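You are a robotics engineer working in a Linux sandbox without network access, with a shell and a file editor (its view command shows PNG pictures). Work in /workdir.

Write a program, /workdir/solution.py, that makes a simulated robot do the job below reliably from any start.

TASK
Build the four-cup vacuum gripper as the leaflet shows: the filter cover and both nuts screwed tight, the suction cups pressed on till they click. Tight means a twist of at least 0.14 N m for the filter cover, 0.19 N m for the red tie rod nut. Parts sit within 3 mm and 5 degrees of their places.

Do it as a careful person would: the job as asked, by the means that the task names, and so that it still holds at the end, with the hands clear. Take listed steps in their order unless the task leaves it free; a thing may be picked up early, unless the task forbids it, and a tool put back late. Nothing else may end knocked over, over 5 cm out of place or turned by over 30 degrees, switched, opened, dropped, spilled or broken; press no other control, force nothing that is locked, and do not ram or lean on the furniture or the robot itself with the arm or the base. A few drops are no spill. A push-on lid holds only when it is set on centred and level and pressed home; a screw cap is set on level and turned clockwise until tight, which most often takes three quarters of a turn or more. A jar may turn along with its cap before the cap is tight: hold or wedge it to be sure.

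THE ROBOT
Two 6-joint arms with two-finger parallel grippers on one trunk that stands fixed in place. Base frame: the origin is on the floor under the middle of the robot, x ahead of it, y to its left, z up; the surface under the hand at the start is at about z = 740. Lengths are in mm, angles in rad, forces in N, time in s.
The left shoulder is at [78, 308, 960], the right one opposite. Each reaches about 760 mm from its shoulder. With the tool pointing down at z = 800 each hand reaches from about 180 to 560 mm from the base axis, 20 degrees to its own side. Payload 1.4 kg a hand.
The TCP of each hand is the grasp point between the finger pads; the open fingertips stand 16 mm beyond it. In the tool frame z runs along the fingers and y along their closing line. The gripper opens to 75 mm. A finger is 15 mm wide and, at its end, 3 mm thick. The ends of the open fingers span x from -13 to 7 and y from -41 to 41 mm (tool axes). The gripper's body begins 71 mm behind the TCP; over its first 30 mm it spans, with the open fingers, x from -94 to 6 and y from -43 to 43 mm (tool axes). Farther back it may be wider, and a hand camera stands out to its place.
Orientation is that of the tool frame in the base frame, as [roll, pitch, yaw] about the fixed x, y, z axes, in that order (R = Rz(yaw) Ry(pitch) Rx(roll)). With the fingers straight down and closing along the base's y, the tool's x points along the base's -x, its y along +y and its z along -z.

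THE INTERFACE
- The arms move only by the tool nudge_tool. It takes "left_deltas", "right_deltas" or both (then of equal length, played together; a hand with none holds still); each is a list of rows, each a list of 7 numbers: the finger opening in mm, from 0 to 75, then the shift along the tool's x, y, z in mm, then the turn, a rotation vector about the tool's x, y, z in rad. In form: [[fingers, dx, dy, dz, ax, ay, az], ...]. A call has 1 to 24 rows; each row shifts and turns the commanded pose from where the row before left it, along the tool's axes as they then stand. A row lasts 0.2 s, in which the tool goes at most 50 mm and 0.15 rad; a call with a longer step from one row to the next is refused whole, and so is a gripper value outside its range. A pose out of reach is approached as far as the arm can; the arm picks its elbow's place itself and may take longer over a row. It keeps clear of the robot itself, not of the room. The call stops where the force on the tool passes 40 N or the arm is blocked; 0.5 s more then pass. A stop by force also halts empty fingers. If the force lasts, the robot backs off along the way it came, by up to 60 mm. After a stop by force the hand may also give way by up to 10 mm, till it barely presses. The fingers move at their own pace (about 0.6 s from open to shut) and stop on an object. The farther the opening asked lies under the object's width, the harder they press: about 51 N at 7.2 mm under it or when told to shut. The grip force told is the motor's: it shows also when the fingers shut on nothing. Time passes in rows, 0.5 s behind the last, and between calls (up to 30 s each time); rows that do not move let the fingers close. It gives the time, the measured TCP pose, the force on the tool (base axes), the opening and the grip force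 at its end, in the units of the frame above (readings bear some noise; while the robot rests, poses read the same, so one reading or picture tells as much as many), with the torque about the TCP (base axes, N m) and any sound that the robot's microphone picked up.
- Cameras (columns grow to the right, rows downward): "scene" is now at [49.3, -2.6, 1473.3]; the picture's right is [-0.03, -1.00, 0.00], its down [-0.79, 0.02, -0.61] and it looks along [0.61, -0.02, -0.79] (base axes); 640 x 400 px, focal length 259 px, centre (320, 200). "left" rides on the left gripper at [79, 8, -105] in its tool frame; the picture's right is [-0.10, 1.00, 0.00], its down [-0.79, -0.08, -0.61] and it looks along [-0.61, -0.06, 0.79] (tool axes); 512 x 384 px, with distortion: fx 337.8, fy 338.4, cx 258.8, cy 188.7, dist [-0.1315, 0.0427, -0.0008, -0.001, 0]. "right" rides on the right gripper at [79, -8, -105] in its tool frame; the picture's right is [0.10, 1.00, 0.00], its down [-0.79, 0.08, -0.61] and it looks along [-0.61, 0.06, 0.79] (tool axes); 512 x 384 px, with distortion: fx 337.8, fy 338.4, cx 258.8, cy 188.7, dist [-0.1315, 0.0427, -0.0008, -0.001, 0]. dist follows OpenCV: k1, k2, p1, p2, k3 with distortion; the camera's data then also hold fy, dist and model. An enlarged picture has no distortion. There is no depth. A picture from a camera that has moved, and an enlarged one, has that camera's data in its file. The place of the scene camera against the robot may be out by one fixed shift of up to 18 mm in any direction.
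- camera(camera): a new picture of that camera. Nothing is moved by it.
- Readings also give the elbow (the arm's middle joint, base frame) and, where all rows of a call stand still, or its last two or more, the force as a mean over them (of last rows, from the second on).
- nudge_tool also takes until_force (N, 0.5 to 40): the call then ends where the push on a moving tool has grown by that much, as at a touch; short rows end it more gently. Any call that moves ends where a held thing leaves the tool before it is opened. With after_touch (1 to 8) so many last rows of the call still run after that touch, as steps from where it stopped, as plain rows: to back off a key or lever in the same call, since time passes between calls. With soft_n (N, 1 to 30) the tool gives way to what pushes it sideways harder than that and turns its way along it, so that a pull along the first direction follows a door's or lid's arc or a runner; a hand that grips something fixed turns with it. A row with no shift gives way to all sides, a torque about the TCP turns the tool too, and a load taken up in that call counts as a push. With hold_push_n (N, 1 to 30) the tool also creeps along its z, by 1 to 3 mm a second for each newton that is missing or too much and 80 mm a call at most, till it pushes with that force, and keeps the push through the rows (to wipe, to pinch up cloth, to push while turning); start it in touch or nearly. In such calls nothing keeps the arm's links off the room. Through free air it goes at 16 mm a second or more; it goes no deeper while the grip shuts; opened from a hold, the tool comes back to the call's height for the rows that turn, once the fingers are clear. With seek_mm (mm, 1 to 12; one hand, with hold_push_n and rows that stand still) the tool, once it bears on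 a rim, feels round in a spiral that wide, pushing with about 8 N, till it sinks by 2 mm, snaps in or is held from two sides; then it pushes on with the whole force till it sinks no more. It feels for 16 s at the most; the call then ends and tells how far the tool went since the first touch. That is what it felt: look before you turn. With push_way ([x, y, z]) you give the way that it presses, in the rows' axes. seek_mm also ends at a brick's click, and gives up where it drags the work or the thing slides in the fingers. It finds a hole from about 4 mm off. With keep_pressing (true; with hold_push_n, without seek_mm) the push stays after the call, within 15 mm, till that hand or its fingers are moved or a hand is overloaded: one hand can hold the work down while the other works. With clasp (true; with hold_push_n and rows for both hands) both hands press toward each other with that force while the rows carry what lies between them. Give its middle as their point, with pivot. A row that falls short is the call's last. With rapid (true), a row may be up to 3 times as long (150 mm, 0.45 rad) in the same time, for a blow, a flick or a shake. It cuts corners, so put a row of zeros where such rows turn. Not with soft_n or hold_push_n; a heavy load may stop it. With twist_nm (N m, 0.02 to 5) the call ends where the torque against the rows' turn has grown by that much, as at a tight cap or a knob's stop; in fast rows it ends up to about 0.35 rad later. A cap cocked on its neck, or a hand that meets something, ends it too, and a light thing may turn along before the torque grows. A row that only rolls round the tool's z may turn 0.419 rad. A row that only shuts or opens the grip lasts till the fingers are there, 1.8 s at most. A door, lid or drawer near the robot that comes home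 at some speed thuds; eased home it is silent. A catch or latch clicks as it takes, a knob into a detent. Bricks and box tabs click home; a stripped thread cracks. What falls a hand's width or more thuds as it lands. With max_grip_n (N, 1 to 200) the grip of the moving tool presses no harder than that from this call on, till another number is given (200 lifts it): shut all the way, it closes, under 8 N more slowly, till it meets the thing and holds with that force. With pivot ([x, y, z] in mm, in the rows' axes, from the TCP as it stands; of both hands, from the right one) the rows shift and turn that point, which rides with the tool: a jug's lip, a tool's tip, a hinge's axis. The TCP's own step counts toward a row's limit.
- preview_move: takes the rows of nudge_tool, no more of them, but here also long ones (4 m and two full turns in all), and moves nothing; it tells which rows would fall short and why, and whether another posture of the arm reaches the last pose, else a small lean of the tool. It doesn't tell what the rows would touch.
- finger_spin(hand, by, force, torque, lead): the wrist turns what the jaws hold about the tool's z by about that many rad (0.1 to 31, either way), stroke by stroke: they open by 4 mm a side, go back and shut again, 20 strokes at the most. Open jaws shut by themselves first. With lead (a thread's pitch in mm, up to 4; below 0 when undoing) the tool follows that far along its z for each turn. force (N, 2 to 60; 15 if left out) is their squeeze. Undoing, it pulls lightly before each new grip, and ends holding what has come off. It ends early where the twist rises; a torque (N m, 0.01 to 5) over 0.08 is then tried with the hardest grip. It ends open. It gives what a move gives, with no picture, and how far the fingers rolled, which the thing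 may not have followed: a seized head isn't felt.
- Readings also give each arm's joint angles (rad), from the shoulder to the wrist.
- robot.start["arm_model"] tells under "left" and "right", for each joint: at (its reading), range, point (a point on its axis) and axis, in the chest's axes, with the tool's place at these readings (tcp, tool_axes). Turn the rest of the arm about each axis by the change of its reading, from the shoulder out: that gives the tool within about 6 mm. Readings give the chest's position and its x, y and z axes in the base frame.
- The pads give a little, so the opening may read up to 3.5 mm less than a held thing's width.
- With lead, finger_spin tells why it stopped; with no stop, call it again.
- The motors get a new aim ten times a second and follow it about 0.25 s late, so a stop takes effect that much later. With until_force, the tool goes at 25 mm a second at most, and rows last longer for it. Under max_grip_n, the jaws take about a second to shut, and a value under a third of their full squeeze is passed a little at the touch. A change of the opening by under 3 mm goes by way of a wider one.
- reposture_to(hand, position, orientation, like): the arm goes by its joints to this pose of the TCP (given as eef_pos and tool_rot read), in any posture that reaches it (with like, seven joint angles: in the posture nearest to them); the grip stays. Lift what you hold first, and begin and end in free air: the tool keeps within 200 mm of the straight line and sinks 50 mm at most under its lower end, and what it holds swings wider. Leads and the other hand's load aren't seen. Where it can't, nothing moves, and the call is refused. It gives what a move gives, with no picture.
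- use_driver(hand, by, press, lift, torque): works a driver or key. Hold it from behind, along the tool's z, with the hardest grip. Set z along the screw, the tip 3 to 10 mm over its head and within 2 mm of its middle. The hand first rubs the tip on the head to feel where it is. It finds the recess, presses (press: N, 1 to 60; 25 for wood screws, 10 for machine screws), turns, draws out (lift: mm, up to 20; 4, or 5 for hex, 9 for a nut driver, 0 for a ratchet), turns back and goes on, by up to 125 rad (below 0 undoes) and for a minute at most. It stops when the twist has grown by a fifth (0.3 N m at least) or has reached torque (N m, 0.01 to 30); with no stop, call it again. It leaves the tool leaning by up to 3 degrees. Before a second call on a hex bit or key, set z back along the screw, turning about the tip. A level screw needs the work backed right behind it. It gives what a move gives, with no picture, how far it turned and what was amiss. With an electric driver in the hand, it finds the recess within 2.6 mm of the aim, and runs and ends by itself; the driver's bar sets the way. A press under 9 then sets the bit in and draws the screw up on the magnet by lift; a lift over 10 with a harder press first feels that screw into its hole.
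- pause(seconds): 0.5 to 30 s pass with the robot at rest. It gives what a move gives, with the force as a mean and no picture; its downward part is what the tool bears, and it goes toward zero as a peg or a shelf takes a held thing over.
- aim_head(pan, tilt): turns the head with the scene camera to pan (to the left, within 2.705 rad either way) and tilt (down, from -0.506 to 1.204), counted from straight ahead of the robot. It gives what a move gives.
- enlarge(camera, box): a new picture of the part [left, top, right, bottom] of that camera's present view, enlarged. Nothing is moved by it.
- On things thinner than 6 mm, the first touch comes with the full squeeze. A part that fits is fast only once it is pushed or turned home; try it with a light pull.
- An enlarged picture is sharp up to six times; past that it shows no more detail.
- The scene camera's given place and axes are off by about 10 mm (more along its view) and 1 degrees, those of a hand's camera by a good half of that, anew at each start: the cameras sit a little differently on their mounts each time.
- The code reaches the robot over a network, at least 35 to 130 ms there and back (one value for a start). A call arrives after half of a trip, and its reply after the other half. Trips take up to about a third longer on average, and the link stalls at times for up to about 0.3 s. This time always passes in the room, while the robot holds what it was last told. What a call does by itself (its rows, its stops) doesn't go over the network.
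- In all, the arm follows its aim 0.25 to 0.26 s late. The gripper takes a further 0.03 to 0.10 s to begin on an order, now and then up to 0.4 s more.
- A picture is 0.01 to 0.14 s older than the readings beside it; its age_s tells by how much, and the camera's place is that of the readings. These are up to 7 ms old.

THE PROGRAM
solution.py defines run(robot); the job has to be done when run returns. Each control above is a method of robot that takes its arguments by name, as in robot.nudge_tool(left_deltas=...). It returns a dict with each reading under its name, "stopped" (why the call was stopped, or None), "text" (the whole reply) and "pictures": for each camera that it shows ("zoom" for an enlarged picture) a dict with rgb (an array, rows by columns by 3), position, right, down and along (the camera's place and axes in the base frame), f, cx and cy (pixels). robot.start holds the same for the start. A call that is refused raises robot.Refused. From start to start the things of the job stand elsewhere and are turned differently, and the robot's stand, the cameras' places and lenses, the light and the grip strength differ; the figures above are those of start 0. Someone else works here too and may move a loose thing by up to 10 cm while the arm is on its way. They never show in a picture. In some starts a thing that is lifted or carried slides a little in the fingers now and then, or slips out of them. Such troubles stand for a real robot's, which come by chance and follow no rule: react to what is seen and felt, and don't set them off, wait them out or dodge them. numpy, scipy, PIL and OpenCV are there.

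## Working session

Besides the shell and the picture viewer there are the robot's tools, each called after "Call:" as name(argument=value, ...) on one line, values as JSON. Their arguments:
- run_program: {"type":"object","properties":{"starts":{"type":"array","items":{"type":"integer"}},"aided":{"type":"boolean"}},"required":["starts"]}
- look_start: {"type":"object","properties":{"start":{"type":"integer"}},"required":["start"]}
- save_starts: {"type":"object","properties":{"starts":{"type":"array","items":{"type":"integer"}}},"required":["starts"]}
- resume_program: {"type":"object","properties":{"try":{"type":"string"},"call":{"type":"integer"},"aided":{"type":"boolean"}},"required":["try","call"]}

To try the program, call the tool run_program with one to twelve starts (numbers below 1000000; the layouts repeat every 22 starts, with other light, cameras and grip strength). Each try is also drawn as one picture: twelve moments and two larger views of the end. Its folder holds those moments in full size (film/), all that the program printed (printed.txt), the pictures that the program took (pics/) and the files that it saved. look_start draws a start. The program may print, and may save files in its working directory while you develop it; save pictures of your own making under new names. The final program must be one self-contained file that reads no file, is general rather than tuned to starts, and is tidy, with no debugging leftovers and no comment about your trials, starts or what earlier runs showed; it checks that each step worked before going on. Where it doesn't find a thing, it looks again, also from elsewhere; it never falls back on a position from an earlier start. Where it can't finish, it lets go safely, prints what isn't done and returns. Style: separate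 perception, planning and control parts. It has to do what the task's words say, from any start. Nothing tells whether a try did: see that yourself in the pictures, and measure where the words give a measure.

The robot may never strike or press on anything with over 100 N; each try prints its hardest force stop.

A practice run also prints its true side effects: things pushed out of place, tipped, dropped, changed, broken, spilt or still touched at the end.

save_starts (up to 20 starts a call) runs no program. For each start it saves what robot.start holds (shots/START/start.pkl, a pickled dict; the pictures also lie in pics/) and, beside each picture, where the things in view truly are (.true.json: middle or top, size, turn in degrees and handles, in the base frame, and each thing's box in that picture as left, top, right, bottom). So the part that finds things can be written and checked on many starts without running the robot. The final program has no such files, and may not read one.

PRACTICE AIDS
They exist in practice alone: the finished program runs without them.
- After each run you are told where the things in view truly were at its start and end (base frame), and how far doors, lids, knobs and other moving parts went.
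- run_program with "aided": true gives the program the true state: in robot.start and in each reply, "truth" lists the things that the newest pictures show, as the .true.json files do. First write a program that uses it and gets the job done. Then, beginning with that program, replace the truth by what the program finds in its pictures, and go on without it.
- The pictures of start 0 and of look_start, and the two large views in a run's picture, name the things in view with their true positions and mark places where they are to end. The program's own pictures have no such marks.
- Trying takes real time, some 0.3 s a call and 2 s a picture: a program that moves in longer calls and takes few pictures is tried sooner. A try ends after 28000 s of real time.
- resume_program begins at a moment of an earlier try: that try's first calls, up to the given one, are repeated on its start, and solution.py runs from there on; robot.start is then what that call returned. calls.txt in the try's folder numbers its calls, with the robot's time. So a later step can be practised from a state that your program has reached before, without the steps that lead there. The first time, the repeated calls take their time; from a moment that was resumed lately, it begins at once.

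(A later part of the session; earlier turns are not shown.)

```bash
cd /workdir && ls -la . src exp tmp | head -120 && wc -l src/*.py && cat mk.sh py && cat src/a_base.py src/c_parts.py
```

```text
.:
total 136
drwxr-xr-x  9 agent agent  4096 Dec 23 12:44 .
drwxr-xr-x 22 root  root   4096 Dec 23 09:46 ..
-rw-r--r--  1 agent agent   989 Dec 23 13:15 dev.py
drwxr-xr-x  2 agent agent  4096 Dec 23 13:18 exp
-rwxr-xr-x  1 agent agent    44 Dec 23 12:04 mk.sh
-rw-r--r--  1 agent agent  8370 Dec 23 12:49 models0.py
-rw-r--r--  1 agent agent   569 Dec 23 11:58 mont.py
drwxr-xr-x  2 agent agent  4096 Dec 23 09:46 pics
-rwxr-xr-x  1 agent agent   116 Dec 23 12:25 py
drwxr-xr-x 38 agent agent  4096 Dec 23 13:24 runs
-rw-r--r--  1 agent agent  2032 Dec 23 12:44 shapefit.py
drwxr-xr-x 22 agent agent  4096 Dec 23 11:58 shots
-rw-r--r--  1 agent agent 67441 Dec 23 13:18 solution.py
drwxr-xr-x  2 agent agent  4096 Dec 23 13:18 src
drwxr-xr-x  3 agent agent  4096 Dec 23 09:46 start0
drwxr-xr-x  2 agent agent  4096 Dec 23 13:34 tmp

exp:
total 32
drwxr-xr-x 2 agent agent 4096 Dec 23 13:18 .
drwxr-xr-x 9 agent agent 4096 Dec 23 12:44 ..
-rw-r--r-- 1 agent agent 3495 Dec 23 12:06 common.py
-rw-r--r-- 1 agent agent  709 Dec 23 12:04 e1.py
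-rw-r--r-- 1 agent agent 1781 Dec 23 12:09 e2.py
-rw-r--r-- 1 agent agent 2130 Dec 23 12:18 e3.py
-rw-r--r-- 1 agent agent  808 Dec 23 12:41 e4.py
-rw-r--r-- 1 agent agent  719 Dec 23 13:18 e5.py

src:
total 92
drwxr-xr-x 2 agent agent  4096 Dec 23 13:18 .
drwxr-xr-x 9 agent agent  4096 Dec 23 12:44 ..
-rw-r--r-- 1 agent agent  5621 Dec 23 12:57 a_base.py
-rw-r--r-- 1 agent agent  8208 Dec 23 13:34 b_solids.py
-rw-r--r-- 1 agent agent  7633 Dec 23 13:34 c_parts.py
-rw-r--r-- 1 agent agent 11138 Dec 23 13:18 d_view.py
-rw-r--r-- 1 agent agent 17902 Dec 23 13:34 e_find.py
-rw-r--r-- 1 agent agent  5501 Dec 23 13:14 f_calibrate.py
-rw-r--r-- 1 agent agent  4389 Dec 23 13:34 g_world.py
-rw-r--r-- 1 agent agent  6918 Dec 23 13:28 i_control.py

tmp:
total 20444
drwxr-xr-x 2 agent agent    4096 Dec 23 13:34 .
drwxr-xr-x 9 agent agent    4096 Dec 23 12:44 ..
-rw-r--r-- 1 agent agent 1574247 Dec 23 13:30 a.png
-rw-r--r-- 1 agent agent     680 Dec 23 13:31 a.py
-rw-r--r-- 1 agent agent    2408 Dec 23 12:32 arm1.py
-rw-r--r-- 1 agent agent 3126630 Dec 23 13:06 b.png
-rw-r--r-- 1 agent agent    2401 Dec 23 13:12 cal2.py
-rw-r--r-- 1 agent agent   15079 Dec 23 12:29 cal_007_start3.pkl
-rw-r--r-- 1 agent agent   15080 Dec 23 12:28 cal_007_start5.pkl
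-rw-r--r-- 1 agent agent   15071 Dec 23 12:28 cal_007_start7.pkl
-rw-r--r-- 1 agent agent    2887 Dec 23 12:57 det.py
-rw-r--r-- 1 agent agent    1645 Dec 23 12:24 fing.py
-rw-r--r-- 1 agent agent    1654 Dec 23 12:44 fing2.py
-rw-r--r-- 1 agent agent    1096 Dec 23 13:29 greys.py
-rw-r--r-- 1 agent agent    1297 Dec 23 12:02 kin0.py
-rw-r--r-- 1 agent agent     869 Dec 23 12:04 kin1.py
-rw-r--r-- 1 agent agent     736 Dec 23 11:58 ls.py
-rw-r--r-- 1 agent agent     501 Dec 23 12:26 m1.py
-rw-r--r-- 1 agent agent     614 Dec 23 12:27 m2.py
-rw-r--r-- 1 agent agent     977 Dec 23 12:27 m3.py
-rw-r--r-- 1 agent agent     712 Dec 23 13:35 o1.txt
-rw-r--r-- 1 agent agent     738 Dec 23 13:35 o2.txt
-rw-r--r-- 1 agent agent    3234 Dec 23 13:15 o3.txt
-rw-r--r-- 1 agent agent    3322 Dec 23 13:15 o5.txt
-rw-r--r-- 1 agent agent    7179 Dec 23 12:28 o7.txt
-rw-r--r-- 1 agent agent    1142 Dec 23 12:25 reg.py
-rw-r--r-- 1 agent agent 2634815 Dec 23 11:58 s0.png
-rw-r--r-- 1 agent agent 2641647 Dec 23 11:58 s1.png
-rw-r--r-- 1 agent agent    1317 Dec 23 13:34 scan.py
-rw-r--r-- 1 agent agent  324458 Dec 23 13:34 scan0.jpg
-rw-r--r-- 1 agent agent  379447 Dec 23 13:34 scan1.jpg
-rw-r--r-- 1 agent agent  346682 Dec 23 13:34 scan10.jpg
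-rw-r--r-- 1 agent agent  228305 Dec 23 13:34 scan11.jpg
-rw-r--r-- 1 agent agent  298990 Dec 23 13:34 scan12.jpg
-rw-r--r-- 1 agent agent  233999 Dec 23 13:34 scan13.jpg
-rw-r--r-- 1 agent agent  291468 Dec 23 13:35 scan14.jpg
-rw-r--r-- 1 agent agent  384556 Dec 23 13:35 scan15.jpg
-rw-r--r-- 1 agent agent  327239 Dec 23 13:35 scan16.jpg
-rw-r--r-- 1 agent agent  325976 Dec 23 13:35 scan17.jpg
-rw-r--r-- 1 agent agent  236686 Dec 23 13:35 scan18.jpg
-rw-r--r-- 1 agent agent  301383 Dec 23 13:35 scan19.jpg
-rw-r--r-- 1 agent agent  296932 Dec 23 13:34 scan2.jpg
-rw-r--r-- 1 agent agent  294746 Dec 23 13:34 scan3.jpg
-rw-r--r-- 1 agent agent  350063 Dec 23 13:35 scan4.jpg
-rw-r--r-- 1 agent agent  265635 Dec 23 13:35 scan5.jpg
-rw-r--r-- 1 agent agent  235640 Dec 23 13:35 scan6.jpg
-rw-r--r-- 1 agent agent  378523 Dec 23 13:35 scan7.jpg
-rw-r--r-- 1 agent agent  372122 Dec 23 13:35 scan8.jpg
-rw-r--r-- 1 agent agent  297585 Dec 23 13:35 scan9.jpg
-rw-r--r-- 1 agent agent    1348 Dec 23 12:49 spr.py
-rw-r--r-- 1 agent agent    4925 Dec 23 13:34 world0.pkl
-rw-r--r-- 1 agent agent    4934 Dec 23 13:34 world1.pkl
-rw-r--r-- 1 agent agent    4925 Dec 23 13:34 world10.pkl
-rw-r--r-- 1 agent agent    4925 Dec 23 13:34 world11.pkl
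-rw-r--r-- 1 agent agent    4934 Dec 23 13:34 world12.pkl
-rw-r--r-- 1 agent agent    4934 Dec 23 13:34 world13.pkl
-rw-r--r-- 1 agent agent    4934 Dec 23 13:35 world14.pkl
-rw-r--r-- 1 agent agent    4934 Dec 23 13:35 world15.pkl
-rw-r--r-- 1 agent agent    4934 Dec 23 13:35 world16.pkl
-rw-r--r-- 1 agent agent    4925 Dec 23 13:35 world17.pkl
-rw-r--r-- 1 agent agent    4925 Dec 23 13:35 world18.pkl
-rw-r--r-- 1 agent agent    4934 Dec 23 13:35 world19.pkl
-rw-r--r-- 1 agent agent    4934 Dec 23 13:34 world2.pkl
-rw-r--r-- 1 agent agent    4934 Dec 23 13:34 world3.pkl
-rw-r--r-- 1 agent agent    4934 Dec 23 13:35 world4.pkl
-rw-r--r-- 1 agent agent    4934 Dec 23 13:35 world5.pkl
-rw-r--r-- 1 agent agent    4934 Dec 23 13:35 world6.pkl
-rw-r--r-- 1 agent agent    4934 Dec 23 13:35 world7.pkl
-rw-r--r-- 1 agent agent    4934 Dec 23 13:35 world8.pkl
-rw-r--r-- 1 agent agent    4755 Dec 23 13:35 world9.pkl
-rw-r--r-- 1 agent agent 1862324 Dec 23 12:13 z0.png
-rw-r--r-- 1 agent agent 2569963 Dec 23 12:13 z16.png
  174 src/a_base.py
  169 src/b_solids.py
  164 src/c_parts.py
  215 src/d_view.py
  351 src/e_find.py
  110 src/f_calibrate.py
   90 src/g_world.py
  155 src/i_control.py
 1428 total
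#!/bin/bash
cat "$@" > /workdir/solution.py
#!/bin/bash
cd /workdir; PYTHONPATH=/workdir:$PYTHONPATH OMP_NUM_THREADS=1 OPENBLAS_NUM_THREADS=1 exec python3 "$@"
"""Builds the four-cup vacuum gripper of the leaflet with two arms and three cameras."""
import functools
import itertools
import math

import cv2
import numpy as np
from scipy.optimize import least_squares
from scipy.spatial import ConvexHull
from scipy.spatial.transform import Rotation

# ======================================================================================
# Geometry helpers
# ======================================================================================

UP = np.array([0.0, 0.0, 1.0])
RAD = math.pi / 180


def vec(*values):
    return np.array(values, float)


def unit(v):
    return np.asarray(v, float) / max(np.linalg.norm(v), 1e-12)


def norm(v):
    return float(np.linalg.norm(v))


def wrap(angle):
    return (angle + math.pi) % (2 * math.pi) - math.pi


def rot(rotvec):
    return cv2.Rodrigues(np.asarray(rotvec, float).reshape(3, 1))[0]


def rotvec(matrix):
    return Rotation.from_matrix(matrix).as_rotvec()


def rot_z(angle):
    c, s = math.cos(angle), math.sin(angle)
    return np.array([[c, -s, 0], [s, c, 0], [0, 0, 1.0]])


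def rot_y(angle):
    c, s = math.cos(angle), math.sin(angle)
    return np.array([[c, 0, s], [0, 1.0, 0], [-s, 0, c]])


def rot_x(angle):
    c, s = math.cos(angle), math.sin(angle)
    return np.array([[1.0, 0, 0], [0, c, -s], [0, s, c]])


def angle_between(a, b):
    return math.atan2(norm(np.cross(a, b)), float(np.dot(a, b)))


def turn_onto(a, b):
    """The smallest rotation that takes direction a to direction b."""
    axis = np.cross(a, b)
    if norm(axis) < 1e-9:
        axis = np.cross(a, vec(1, 0.01, 0.02))
    return rot(unit(axis) * angle_between(a, b))


def heading(angle):
    return vec(math.cos(angle), math.sin(angle), 0)


def azimuth(v):
    return math.atan2(v[1], v[0])


class Pose:
    """A rigid transform: rotation matrix R and position p."""

    def __init__(self, R=None, p=None):
        self.R = np.eye(3) if R is None else np.array(R, float)
        self.p = np.zeros(3) if p is None else np.array(p, float)

    def __mul__(self, other):
        return Pose(self.R @ other.R, self.R @ other.p + self.p)

    def __call__(self, points):
        return np.asarray(points, float) @ self.R.T + self.p

    @property
    def axis(self):
        return self.R[:, 2]

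    @property
    def yaw(self):
        return azimuth(self.R[:, 0])

    def inv(self):
        return Pose(self.R.T, -self.R.T @ self.p)

    def shifted(self, shift):
        return Pose(self.R, self.p + shift)

    def nudged(self, twist):
        """Shifted by twist[:3] and turned about its own origin by twist[3:], in the outer axes."""
        return Pose(rot(twist[3:]) @ self.R, self.p + twist[:3])

    def turned_about(self, R, point):
        return Pose(R @ self.R, R @ (self.p - point) + point)

    def twist_to(self, other):
        return np.r_[other.p - self.p, rotvec(other.R @ self.R.T)]


def tool_axes(direction, lean):
    """Tool orientation with a level closing line: the fingers point down, leaning by `lean`
    toward the azimuth `direction`, and the camera sits on the side opposite to `direction`."""
    return rot_z(direction) @ rot_y(-lean) @ np.diag([-1.0, 1.0, -1.0])


# ======================================================================================
# Arm kinematics
# ======================================================================================

SIDE = {'left': 1.0, 'right': -1.0}
SHOULDER_X, SHOULDER_Y, SHOULDER_Z, SHOULDER_OUT = 60.0, 300.0, 960.0, 20.0
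UPPER_ARM, FOREARM, WRIST_DROP = 264.0, (245.0, 60.0), 74.0
TOOL_OFFSET, TOOL_LENGTH = 44.0, 166.3
JOINT_LOW = vec(-1.3, -1.2, 0.45, -1.535, 0.2, -2.059)
JOINT_HIGH = vec(1.7, 2.0, 2.9, 1.535, 2.94, 2.059)


def shoulder(hand):
    return vec(SHOULDER_X, SIDE[hand] * SHOULDER_Y, SHOULDER_Z)


def arm_frames(hand, q):
    """The frames behind the six joints, and the tool pose last."""
    s = SIDE[hand]
    steps = [Pose(rot_z(-s * q[0]), shoulder(hand)),
             Pose(rot_y(q[1]), (SHOULDER_OUT, 0, 0)),
             Pose(rot_y(q[2] - math.pi / 2), (0, 0, UPPER_ARM)),
             Pose(rot_y(q[3] - math.pi / 2), (FOREARM[0], 0, FOREARM[1])),
             Pose(rot_x(s * (q[4] - math.pi / 2)), (0, 0, -WRIST_DROP)),
             Pose(rot_z(s * q[5])),
             Pose(np.diag([-1.0, 1.0, -1.0]), (-TOOL_OFFSET, 0, -TOOL_LENGTH))]
    return list(itertools.accumulate(steps, lambda a, b: a * b))


def tool_pose(hand, q):
    return arm_frames(hand, q)[-1]


def joints_for(hand, pose):
    """Elbow-up joint angles for a tool pose, whatever their limits, or None where the arm is too short."""
    s = SIDE[hand]
    wrist = pose((-TOOL_OFFSET, 0, -TOOL_LENGTH)) - shoulder(hand)
    swing = azimuth(wrist)
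    R = rot_z(-swing) @ pose.R @ np.diag([-1.0, 1.0, -1.0])
    pitch = math.atan2(R[0, 2], R[2, 2])
    side_tilt = -math.asin(np.clip(R[1, 2], -1, 1))
    roll = math.atan2(R[1, 0], R[1, 1])
    x = math.hypot(wrist[0], wrist[1]) - SHOULDER_OUT + WRIST_DROP * math.sin(pitch)
    z = wrist[2] + WRIST_DROP * math.cos(pitch)
    span, forearm = math.hypot(x, z), math.hypot(*FOREARM)
    if not 100 < span < UPPER_ARM + forearm:
        return None
    upper = math.atan2(x, z) - math.acos((UPPER_ARM ** 2 + span ** 2 - forearm ** 2) / (2 * UPPER_ARM * span))
    lower = math.atan2(FOREARM[1], FOREARM[0]) - math.atan2(z - UPPER_ARM * math.cos(upper),
                                                            x - UPPER_ARM * math.sin(upper))
    return vec(-s * swing, upper, lower - upper + math.pi / 2, wrap(pitch - lower + math.pi / 2),
               s * side_tilt + math.pi / 2, s * roll)


# ======================================================================================
# The kit: its parts, its two boards, the places of the leaflet, and the robot's hand
# ======================================================================================

TABLE_Z = 740.0
ROD_X, ROD_TOP, STATIONS = 80.0, 112.0, (-40.0, 40.0, -120.0, 120.0)
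BOARD_SIZE, BOARD_TOP = vec(280, 240), 8.0


class Kind:
    """A sort of thing. `grip` is the (z, width) of the place where it is held. A round part has its foot
    at the origin and its axis along z; `waist` is the (z, height above the ground, tilt) of the point
    that it rests about when it lies on its side."""

    def __init__(self, name, shape, material, grip=None, waist=None, reversible=False):
        self.name, self.shape, self.material = name, shape, material
        self.grip, self.waist, self.reversible = grip, waist, reversible
        self.height = float(shape.extremes[:, 2].max())

    @property
    def round(self):
        return self.waist is not None

    def upright(self, spot, yaw=0.0):
        return Pose(rot_z(yaw), spot)

    def inverted(self, spot):
        return Pose(rot_y(math.pi), spot + self.height * UP)

    def lying(self, spot, yaw):
        z, height, tilt = self.waist
        R = rot_z(yaw) @ rot_y(tilt * RAD)
        return Pose(R, spot + height * UP - z * R[:, 2])


def flange_shape():
    corners = [(sx * 90 + 10 * math.cos(a), sy * 14 + 10 * math.sin(a))
               for k, (sx, sy) in enumerate(((1, 1), (-1, 1), (-1, -1), (1, -1)))
               for a in np.linspace(k, k + 1, 4) * math.pi / 2]
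    shape = Shape().prism(corners, 0, 12, METAL, sharp=False).lathe([(52, 0), (52, 11.5), (0, 11.5)], METAL)
    shape.box(70, 38, 12, 28, BLUE)
    shape.lathe([(12, 28), (12, 35), (9.3, 35), (9.3, 28.1), (0, 28.1, HOLE)], BRASS, smooth=(3,))
    for x in (-ROD_X, ROD_X):
        shape.lathe([(4, 12), (4, ROD_TOP - 1.2), (2.8, ROD_TOP), (0, ROD_TOP)], MIRROR, (x, 0), smooth=(1,))
    for at in itertools.product((-25, 25), (-35, 35)):
        shape.lathe([(3.5, 11.5), (2.1, 13.5), (0, 13.5)], HOLE, at, smooth=(1,))
    return shape


def carrier_shape():
    shape = Shape().box(270, 32, 0, 12, BLACK)
    for x in (-ROD_X, ROD_X):
        shape.lathe([(11, 12), (11, 36), (4.5, 36), (0, 36)], BLACK, (x, 0))
    for x in STATIONS:
        shape.lathe([(6.5, 12), (6.5, 18), (4.8, 18), (4.8, 12.1), (0, 12.1, HOLE)], BRASS, (x, 0), smooth=(3,))
    return shape


def keeper_shape():
    shape = Shape().box(270, 28, 0, 8, METAL)
    for x in (-ROD_X, ROD_X) + STATIONS:
        shape.bore(x, 6.5 if x in STATIONS else 4.5, 8)
    return shape


def board_shape(material, pegs, sockets=()):
    shape = Shape().box(*BOARD_SIZE, 0, BOARD_TOP, material)
    for x, y, radius, top in pegs:
        shape.lathe([(radius, BOARD_TOP), (radius, top), (0, top)], METAL, (x, y))
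    for at in sockets:
        shape.lathe([(9.5, BOARD_TOP), (9.5, 26), (4.5, 26), (0, 26, HOLE)], METAL, at)
    return shape


def leaflet_shape():
    sheet = Pose(rot_y(25 * RAD))([(0, -212, 1), (0, 212, 1), (0, 212, 305), (0, -212, 305)])
    shape = Shape().block(np.r_[sheet, sheet + (3, 0, -1)], PAPER)
    shape.lines += [(sheet[k - 1], sheet[k]) for k in range(4)]
    return shape


PEG_ROWS = (-87, -29, 29, 87)
BOARDS = [Kind('green board', board_shape(GREEN, [(100, -80, 3.3, 22), (40, -80, 3.3, 22), (-20, -80, 3.3, 18)]), GREEN),
          Kind('beige board', board_shape(BEIGE, [(35, y, 6, 13) for y in PEG_ROWS] + [(-30, y, 3, 14) for y in PEG_ROWS]
                                          + [(-92, y, 3.3, 18) for y in (-40, 40)], [(100, y) for y in PEG_ROWS]), BEIGE)]
LEAFLET = Kind('leaflet', leaflet_shape(), PAPER)
FLANGE = Kind('flange', flange_shape(), BLUE, (35, 24))
CARRIER = Kind('carrier bar', carrier_shape(), BLACK, (7.5, 32))
KEEPER = Kind('keeper bar', keeper_shape(), METAL, (6.5, 28))
FILTER = Kind('filter element', Shape().lathe(
    [(0, 0, HOLE), (3.7, 0, HOLE), (7.5, 0), (7.5, 2), (8.1, 2), (8.1, 24), (7.5, 24), (7.5, 26), (3.7, 26), (0, 26, HOLE)],
    WHITE, smooth=(3, 4, 5, 6)), WHITE, (21, 16.2), (13, 8.2, 90), reversible=True)
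COVER = Kind('filter cover', Shape().lathe(
    [(0, 0), (12.4, 0, HOLE), (15, 0), (15, 2), (15.6, 2), (15.6, 19), (15, 19), (15, 20.5), (12.7, 23.5), (0, 23.5)],
    BRASS, smooth=(3, 4, 6, 7)), BRASS, (15, 31.2), (11, 15.6, 90))
SPACER = Kind('spacer', Shape().lathe(
    [(0, 0), (4.5, 0, HOLE), (10.8, 0), (10.8, 44, MIRROR), (5.7, 44), (4.5, 42.8), (0, 42.8, HOLE)],
    METAL), METAL, (36, 21.6), (22, 10.8, 90), reversible=True)
SPRING = Kind('spring', Shape().lathe(
    [(7.1, 0.6), (8.7, 0.6), (8.7, 19.2), (7.1, 19.2), (7.1, 0.6)], WIRE, smooth=(0, 4)), WIRE, (13, 17.4), (10, 8.7, 90), reversible=True)
PLUNGER = Kind('plunger', Shape().lathe(
    [(0, 0), (2.8, 0, MIRROR), (4, 1.2, MIRROR), (4, 32, MIRROR), (10, 32), (10, 37), (6, 37), (6, 51.3), (4.8, 52.5),
     (3.5, 52.5), (3.5, 59.3), (2.3, 60.5), (0, 60.5)], BRASS), BRASS, (34.5, 20), (34.5, 10.2, 85))
NUT = Kind('nut', Shape().lathe(
    [(0, 0), (4.3, 0, HOLE), (9.5, 0), (9.5, 3), (8, 3), (8, 18), (12.6, 18), (12.6, 31), (0, 31)], RED), RED, (23, 25.2), (19, 12.6, 85))
CUP = Kind('suction cup', Shape().lathe(
    [(0, 0), (3.7, 0, HOLE), (8, 0), (8, 9), (13, 13.5), (8.5, 17.5), (16, 23), (16, 24), (0, 21)],
    TEAL, smooth=(5,)), TEAL, (21, 32), (13.5, 12.3, 71))


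class Slot:
    """The place of one part, in the frame of the flange."""

    def __init__(self, kind, x, z):
        self.kind, self.at = kind, vec(x, 0, z)


STEPS = [[Slot(FILTER, 0, 22)],
         [Slot(COVER, 0, 28)],
         [Slot(SPACER, x, 12) for x in (-ROD_X, ROD_X)],
         [Slot(CARRIER, 0, 56)],
         [Slot(SPRING, x, 68) for x in STATIONS],
         [Slot(PLUNGER, x, 56) for x in STATIONS],
         [Slot(KEEPER, 0, 93)],
         [Slot(NUT, x, 100) for x in (-ROD_X, ROD_X)],
         [Slot(CUP, x, 107.5) for x in STATIONS]]

# Sections through a finger, in the tool frame: z, near x, far x, thickness, and how far the inner
# face falls back at the near and at the far edge.
FINGER = [(16, 6, -6.7, 2.8, 0, 0), (-11, 6.1, -28.9, 7.6, 0, 0.7), (-44.5, 6.3, -60.6, 21.7, 2, 3.2),
          (-52, 7, -96, 27, 2.5, 4), (-72, 7, -96, 27, 2.5, 4)]


def nominal_mount(hand):
    s = SIDE[hand]
    axes = np.array([[-0.097 * s, 0.995, 0], [-0.787, -0.077 * s, -0.612], [-0.609, -0.06 * s, 0.791]])
    return Pose(Rotation.from_matrix(axes.T).as_matrix(), (79, 8 * s, -105))


def finger_sections(opening, side, margin=0.0):
    return [[(x, side * (opening / 2 + y), z + margin)
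             for x, y in ((near + margin, inner - margin), (near + margin, thick + margin),
                          (far - margin, thick + margin), (far - margin, back - margin))]
            for z, near, far, thick, inner, back in FINGER]


def finger_shape(opening, sections=3, margin=0.0):
    """Both fingers in the tool frame, with those of their edges that stand out in the hand's picture."""
    shape = Shape()
    for side in (-1, 1):
        corners = finger_sections(opening, side, margin)[:sections]
        for a, b in zip(corners, corners[1:]):
            shape.block(a + b, BLACK)
            shape.lines += [(a[1], b[1]), (a[3], b[3])]
        shape.lines += [(corners[0][0], corners[0][1]), (corners[0][0], corners[0][3])]
    return shape


def hand_shape(opening, margin):
    """All of the hand that hides things from its camera."""
    rack = list(itertools.product((-96, 7 + margin), (-70, 70), (-59 + margin, -90)))
    return finger_shape(opening, len(FINGER), margin).block(rack, BLACK)
```

```bash
cd /workdir && cat src/b_solids.py src/d_view.py
```

```text
# ======================================================================================
# Solid models: what the parts look like from a given eye point
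# ======================================================================================

NOTHING, GREEN, BEIGE, METAL, MIRROR, WIRE, WHITE, HOLE, BLACK, BRASS, RED, TEAL, BLUE, PAPER = range(14)


class Shape:
    """A rigid solid made of upright cones and convex blocks, with the edges a camera can see."""

    def __init__(self):
        self.cones, self.blocks, self.rings, self.lines = [], [], [], []
        self._tables = None

    def lathe(self, profile, material, at=(0.0, 0.0), smooth=()):
        """A solid of revolution. The profile runs outward, up and inward again as (r, z) or
        (r, z, material of the stretch that ends there); corners listed in smooth show no ring."""
        for k, (a, b) in enumerate(zip(profile, profile[1:])):
            self.cones.append((*at, a[0], a[1], b[0], b[1], b[2] if len(b) > 2 else material))
        for k, corner in enumerate(profile):
            if corner[0] > 0 and k not in smooth:
                self.rings.append((*at, corner[0], corner[1]))
        return self

    def block(self, corners, material):
        hull = ConvexHull(np.array(corners, float))
        self.blocks.append((np.unique(hull.equations.round(6), axis=0), material, hull.points[hull.vertices]))
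        return self

    def prism(self, outline, z0, z1, material, sharp=True):
        self.block([(x, y, z) for x, y in outline for z in (z0, z1)], material)
        for a, b in zip(outline, outline[1:] + outline[:1]):
            self.lines += [((*a, z), (*b, z)) for z in (z0, z1)]
            if sharp:
                self.lines.append(((*a, z0), (*a, z1)))
        return self

    def box(self, length, width, z0, z1, material):
        x, y = length / 2, width / 2
        return self.prism([(-x, -y), (x, -y), (x, y), (-x, y)], z0, z1, material)

    def bore(self, x, radius, z, material=HOLE):
        """A hole in a flat top, seen as a dark disc."""
        return self.lathe([(radius, z + 0.02), (0, z + 0.02)], material, (x, 0.0))

    def join(self, other, shift):
        x, y, z = shift
        self.cones += [tuple(np.add(cone, (x, y, 0, z, 0, z, 0))) for cone in other.cones]
        self.rings += [tuple(np.add(ring, (x, y, 0, z))) for ring in other.rings]
        self.lines += [np.add(line, shift) for line in other.lines]
        for _, material, corners in other.blocks:
            self.block(corners + shift, material)
        return self

    @property
    def tables(self):
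        if self._tables is None:
            cones = np.array(self.cones, float).reshape(-1, 7)
            points = [b[2] for b in self.blocks] + [np.array(l, float) for l in self.lines]
            for sx, sy in ((1, 0), (-1, 0), (0, 1), (0, -1)):
                for r, z in ((2, 3), (4, 5)):
                    points.append(np.c_[cones[:, 0] + sx * cones[:, r], cones[:, 1] + sy * cones[:, r], cones[:, z]])
            points = np.concatenate(points)
            middle = (points.min(0) + points.max(0)) / 2
            self._tables = cones, middle, np.linalg.norm(points - middle, axis=1).max() * 1.05 + 1, points
        return self._tables

    @property
    def middle(self):
        return self.tables[1]

    @property
    def radius(self):
        return self.tables[2]

    @property
    def extremes(self):
        return self.tables[3]

    def box_corners(self):
        return np.array(list(itertools.product(*zip(self.extremes.min(0), self.extremes.max(0)))))

    def cast(self, eye, rays):
        """Distance along each unit ray to the solid (inf where it misses) and the material hit."""
        cones, middle, radius, _ = self.tables
        depth, material = np.full(len(rays), np.inf), np.zeros(len(rays), int)
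        ahead = rays @ (middle - eye)
        near = np.flatnonzero((norm(middle - eye) ** 2 - ahead ** 2 < radius ** 2) & (ahead > -radius))
        if not len(near):
            return depth, material
        d = rays[near]
        hits, kinds = [], []
        with np.errstate(all='ignore'):
            if len(cones):
                cx, cy, r0, z0, r1, z1, kind = cones.T
                ox, oy, dx, dy, dz = eye[0] - cx, eye[1] - cy, d[:, :1], d[:, 1:2], d[:, 2:]
                flat = np.abs(z1 - z0) < 1e-6
                slope = (r1 - r0) / np.where(flat, 1, z1 - z0)
                r_eye = r0 + slope * (eye[2] - z0)
                a = dx * dx + dy * dy - (slope * dz) ** 2
                b = ox * dx + oy * dy - r_eye * slope * dz
                root = np.sqrt(b * b - a * (ox * ox + oy * oy - r_eye ** 2))
                best = np.full(a.shape, np.inf)
                for t in ((-b - root) / a, (-b + root) / a):
                    z = eye[2] + t * dz
                    best = np.where((t > 0) & ((z - z0) * (z - z1) <= 0) & (t < best), t, best)
                t = (z0 - eye[2]) / dz
                r = np.hypot(ox + t * dx, oy + t * dy)
                hits.append(np.where(flat, np.where((t > 0) & ((r - r0) * (r - r1) <= 0), t, np.inf), best))
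                kinds += list(kind.astype(int))
            for planes, kind, _ in self.blocks:
                rate = d @ planes[:, :3].T
                t = -(planes[:, :3] @ eye + planes[:, 3]) / np.where(rate == 0, 1e-12, rate)
                enter, leave = np.where(rate < 0, t, -np.inf).max(1), np.where(rate >= 0, t, np.inf).min(1)
                hits.append(np.where((enter < leave) & (enter > 0), enter, np.inf)[:, None])
                kinds.append(kind)
        hits = np.concatenate(hits, axis=1)
        first = hits.argmin(1)
        depth[near] = hits[np.arange(len(near)), first]
        material[near] = np.where(np.isfinite(depth[near]), np.array(kinds)[first], NOTHING)
        return depth, material

    def edges(self, eye, spacing):
        """Points about `spacing` apart on all creases and outlines, and their tangents."""
        lines = list(self.lines)
        for cx, cy, r0, z0, r1, z1, _ in self.cones:
            if z1 - z0 < 1.5:
                continue
            away = math.hypot(eye[0] - cx, eye[1] - cy)
            cosine = (r0 + (r1 - r0) / (z1 - z0) * (eye[2] - z0)) / max(away, 1e-6)
            if abs(cosine) < 1:
                for turn in (math.acos(cosine), -math.acos(cosine)):
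                    c, s, _ = heading(math.atan2(eye[1] - cy, eye[0] - cx) + turn)
                    lines.append(((cx + r0 * c, cy + r0 * s, z0), (cx + r1 * c, cy + r1 * s, z1)))
        points, tangents = [], []
        if lines:
            ends = np.array(lines, float)
            span = ends[:, 1] - ends[:, 0]
            length = np.linalg.norm(span, axis=1)
            which, share = spread(length / spacing, 1)
            points.append(ends[which, 0] + share[:, None] * span[which])
            tangents.append((span / length[:, None])[which])
        if self.rings:
            rings = np.array(self.rings, float)
            which, share = spread(2 * math.pi * rings[:, 2] / spacing, 10)
            (cx, cy, r, z), c, s = rings[which].T, np.cos(2 * math.pi * share), np.sin(2 * math.pi * share)
            points.append(np.c_[cx + r * c, cy + r * s, z])
            tangents.append(np.c_[-s, c, 0 * c])
        return np.concatenate(points), np.concatenate(tangents)


def spread(amounts, least):
    """For each curve so many evenly spread samples: the curve's index and the share along it."""
    counts = np.maximum(np.round(amounts).astype(int), least)
    which = np.repeat(np.arange(len(counts)), counts)
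    return which, (np.arange(len(which)) - np.repeat(np.cumsum(counts) - counts, counts) + 0.5) / counts[which]


def cast_all(bodies, eye, rays):
    """The first hit of each ray among (shape, pose) pairs: distance, material, index of the body."""
    depth, material, owner = np.full(len(rays), np.inf), np.zeros(len(rays), int), np.full(len(rays), -1)
    for k, (shape, pose) in enumerate(bodies):
        d, m = shape.cast(pose.R.T @ (eye - pose.p), rays @ pose.R)
        nearer = d < depth
        depth[nearer], material[nearer], owner[nearer] = d[nearer], m[nearer], k
    return depth, material, owner


# ======================================================================================
# Perception: pictures, and fitting solid models to their edges
# ======================================================================================

OUTLINE_STEP = 4.0


class View:
    """An undistorted picture, the pose of its camera and whatever else hides things in it."""

    def __init__(self, picture, pose, balance=(1, 1, 1), screens=()):
        self.picture, self.balance = picture, balance
        self.rgb = np.asarray(picture['rgb'], np.float32) * np.asarray(balance, np.float32)
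        self.glare = picture.get('glare', np.max(picture['rgb'], axis=-1) > 252)
        self.f = float(picture['f'])
        self.centre = vec(picture['cx'] - 0.5, picture['cy'] - 0.5)
        self.size = vec(self.rgb.shape[1], self.rgb.shape[0])
        self.pose = pose
        self.screens = list(screens)
        self.smooth = cv2.GaussianBlur(self.rgb, (0, 0), 0.7)

    def reduced(self, factor):
        """The same view with so many times fewer pixels each way."""
        if factor == 1:
            return self
        width, height = (self.size // factor).astype(int)

        def shrink(image):
            image = np.asarray(image, np.float32)[:height * factor, :width * factor]
            return cv2.resize(image, (width, height), interpolation=cv2.INTER_AREA)

        picture = {key: self.picture[key] / factor for key in ('f', 'cx', 'cy')}
        picture.update(rgb=shrink(self.picture['rgb']), glare=shrink(self.glare) > 0.6)
        return View(picture, self.pose, self.balance, self.screens)

    def project(self, points):
        local = (np.asarray(points, float) - self.pose.p) @ self.pose.R
        return local[..., :2] / np.maximum(local[..., 2:], 1.0) * self.f + self.centre

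    def rays(self, pixels):
        flat = (np.asarray(pixels, float) - self.centre) / self.f
        rays = np.concatenate([flat, np.ones(flat.shape[:-1] + (1,))], axis=-1) @ self.pose.R.T
        return rays / np.linalg.norm(rays, axis=-1, keepdims=True)

    def on_level(self, pixels, z):
        rays = self.rays(pixels)
        return self.pose.p + rays * ((z - self.pose.p[2]) / np.minimum(rays[..., 2:], -0.02))

    def scale(self, point):
        """Pixels per mm at a point."""
        return self.f / max(float((point - self.pose.p) @ self.pose.axis), 30.0)

    def holds(self, pixels, margin=0.0):
        return np.all((pixels >= margin) & (pixels <= self.size - 1 - margin), axis=-1)

    def sample(self, image, pixels):
        pixels = pixels.astype(np.float32)
        return cv2.remap(image, pixels[..., 0], pixels[..., 1], cv2.INTER_LINEAR, borderMode=cv2.BORDER_REPLICATE)

    def occluders(self):
        """The screens are fixed to the camera; here they are in the base frame."""
        return [(shape, self.pose * pose) for shape, pose in self.screens]


def stitch(pictures):
    """One picture from overlapping enlargements of a camera at rest, with their brightness evened out."""
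    first = pictures[0]
    corners = np.round([(first['cx'] - p['cx'], first['cy'] - p['cy']) for p in pictures]).astype(int)
    low = corners.min(0)
    height, width = first['rgb'].shape[:2]
    size = corners.max(0) - low + (width, height)
    canvas, glare = np.zeros((size[1], size[0], 3), np.float32), np.zeros(size[::-1], bool)
    for picture, (u, v) in zip(pictures, corners - low):
        tile, place = picture['rgb'].astype(np.float32), np.s_[v:v + height, u:u + width]
        shared = (canvas[place][..., 1] > 30) & (tile[..., 1] > 30) & (tile.max(-1) < 250) & ~glare[place]
        glare[place] = tile.max(-1) > 252
        if shared.sum() > 500:
            tile *= np.median(canvas[place][shared][:, 1] / tile[shared][:, 1])
        canvas[place] = tile
    return dict(rgb=canvas, glare=glare, f=first['f'], cx=first['cx'] - low[0], cy=first['cy'] - low[1])


def table_balance(view, ground):
    """The gains that make the table grey, from points most of which lie bare on it."""
    pixels = view.project(ground)
    u, v = pixels[view.holds(pixels, 2)].astype(int).T
    rgb = view.smooth[v, u] / view.balance
    usable = ~view.glare[v, u] & (rgb[:, 1] > 0.6 * np.percentile(rgb[:, 1], 75))
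    ratios = np.log((rgb[usable] + 1) / (rgb[usable, 1:2] + 1))
    crowd = (np.linalg.norm(ratios[:, None] - ratios[None, ::5], axis=-1) < 0.025).sum(1)
    return np.exp(-np.median(ratios[np.linalg.norm(ratios - ratios[crowd.argmax()], axis=1) < 0.04], axis=0))


class Outline:
    """Samples of the edges of some bodies that are visible in a view."""

    def __init__(self, view, bodies, others=(), step=OUTLINE_STEP, margin=3):
        eye = view.pose.p
        points, tangents, owner, index = [], [], [], []
        for k, (shape, pose) in enumerate(bodies):
            spacing = 2.0 ** (round(2 * math.log2(step / view.scale(pose(shape.middle)))) / 2)
            p, t = shape.edges(pose.R.T @ (eye - pose.p), spacing)
            points.append(pose(p))
            tangents.append(t @ pose.R.T)
            owner.append(np.full(len(p), k))
            index.append(np.arange(len(p)))
        points, tangents, owner, index = (np.concatenate(a) for a in (points, tangents, owner, index))
        pixels = view.project(points)
        along = view.project(points + 0.1 * tangents) - pixels
        length = np.linalg.norm(along, axis=1)
        depth = (points - eye) @ view.pose.axis
        keep = np.flatnonzero(view.holds(pixels, margin) & (depth > 30) & (length * depth > 0.025 * view.f))
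        points, pixels, owner, index = points[keep], pixels[keep], owner[keep], index[keep]
        normals = along[keep][:, ::-1] * (1, -1) / length[keep, None]
        distance = np.linalg.norm(points - eye, axis=1)
        reach = np.clip(0.25 * view.f / distance, 0.6, 1.5)[:, None]
        everything = list(bodies) + list(others)
        sides = [cast_all(everything, eye, view.rays(pixels + s * reach * normals)) for s in (-1, 1)]
        slack = 0.8 + 2.5 * reach[:, 0] * distance / view.f
        seen = np.maximum(sides[0][0], sides[1][0]) > distance - slack
        for s in (-1, 1):
            hidden = cast_all(view.occluders(), eye, view.rays(pixels + s * 2.5 * normals))[0]
            seen &= hidden > distance
        self.points, self.pixels, self.normals = points[seen], pixels[seen], normals[seen]
        self.owner, self.index = owner[seen], index[seen]
        self.sides = np.c_[sides[0][1], sides[1][1]][seen]

    def __len__(self):
        return len(self.points)


def edge_contrast(before, after):
    """How much two colours differ, with changes of hue counted more than changes of brightness."""
    change = (after - before) / ((after + before).mean(-1, keepdims=True) / 2 + 20)
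    grey = change.mean(-1, keepdims=True)
    hue = after / (after.mean(-1, keepdims=True) + 20) - before / (before.mean(-1, keepdims=True) + 20)
    hue -= hue.mean(-1, keepdims=True)
    return np.sqrt(grey[..., 0] ** 2 + 1.5 * (hue ** 2).sum(-1))


def find_edges(view, outline, reach):
    """For each sample the offset along its normal to the likeliest edge, and that edge's weight."""
    steps = np.arange(-math.ceil(reach) - 3, math.ceil(reach) + 3.1, 0.5)
    pixels = outline.pixels[:, None] + steps[None, :, None] * outline.normals[:, None]
    sideways = 1.3 * outline.normals[:, None, ::-1] * (1, -1)
    colours = sum(view.sample(view.smooth, pixels + s * sideways) for s in (-1, 0, 1)) / 3
    slope = np.linalg.norm(colours[:, 4:] - colours[:, :-4], axis=2)[:, 1:-1]
    contrast = edge_contrast(colours[:, :-6], colours[:, 6:])
    steps = steps[3:-3]
    strength = contrast / (contrast + 0.12)
    peak = (slope[:, 1:-1] >= slope[:, :-2]) & (slope[:, 1:-1] > slope[:, 2:])
    score = peak * (strength * np.exp(-0.5 * (steps / (0.7 * reach)) ** 2))[:, 1:-1]
    best = score.argmax(1) + 1
    row = np.arange(len(best))
    a, b, c = slope[row, best - 1], slope[row, best], slope[row, best + 1]
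    offset = steps[best] + 0.5 * np.clip(0.5 * (a - c) / np.minimum(a - 2 * b + c, -1e-6), -0.5, 0.5)
    weight = np.clip((strength[row, best] - 0.2) / 0.4, 0, 1) * (score.max(1) > 0)
    return offset, weight


def edge_jacobian(view, outline, pivot):
    """How the samples move along their normals as the bodies shift, and turn about the pivot."""
    local = (outline.points - view.pose.p) @ view.pose.R
    n = outline.normals
    gradient = np.c_[n, -(n * local[:, :2]).sum(1) / local[:, 2]] * (view.f / local[:, 2:]) @ view.pose.R.T
    return np.c_[gradient, np.cross(outline.points - pivot, gradient)]


class Fit:
    """The result of a fit: the motion that was found, how sure it is and how well the edges agree."""

    def __init__(self, motion, information, support, count):
        self.motion, self.information, self.support, self.count = motion, information, support, count


def pose_prior(shift, turn, axes=np.eye(3)):
    """The information matrix for standard deviations along and about the given axes."""
    prior = np.zeros((6, 6))
    prior[:3, :3] = axes @ np.diag(np.ones(3) / np.square(shift)) @ axes.T
    prior[3:, 3:] = axes @ np.diag(np.ones(3) / np.square(turn)) @ axes.T
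    return prior


def solve_edges(rows, reach, prior, so_far):
    """One robust step toward the edges found, from (Jacobian, offset, weight) of each view: the step,
    its information and the share of the edges that agree with it."""
    J, offset, weight = (np.concatenate(a) for a in zip(*rows))
    step = np.zeros(6)
    for width in (0.6 * reach, 0.4 * reach, 0.3 * reach):
        w = weight / (1 + ((offset - J @ step) / width) ** 2) ** 2 / (0.5 * reach) ** 2 * min(1.0, 150 / len(J))
        information = (J * w[:, None]).T @ J
        step = np.linalg.solve(information + prior, J.T @ (w * offset) - prior @ so_far)
    return step, information, float(np.mean(weight * np.exp(-0.5 * (offset - J @ step) ** 2)))


def fit_edges(views, bodies, others=(), reaches=(6, 4, 3, 2, 2), prior=None, pivot=None):
    """Moves the bodies as one till their edges lie on those of the views. prior is the information
    matrix of the motion (shift, and turn about the pivot) around no motion at all."""
    pivot = bodies[0][1](bodies[0][0].middle) if pivot is None else pivot
    prior = pose_prior(30, 0.3) if prior is None else prior
    start = now = Pose(None, pivot)
    information, support, rows = np.zeros((6, 6)), 0.0, []
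    for reach in reaches:
        motion, factor = now * start.inv(), 2 ** max(0, math.ceil(math.log2(reach / 8)))
        moved = [(shape, motion * pose) for shape, pose in bodies]
        outlines = [(view, Outline(view, moved, others)) for view in (view.reduced(factor) for view in views)]
        rows = [(edge_jacobian(view, outline, now.p), *find_edges(view, outline, reach / factor))
                for view, outline in outlines if len(outline)]
        if not rows:
            return Fit(motion, information, 0.0, 0)
        step, information, support = solve_edges(rows, reach / factor, prior, start.twist_to(now))
        now = now.nudged(step)
    return Fit(now * start.inv(), information, support, sum(len(row[1]) for row in rows))
```

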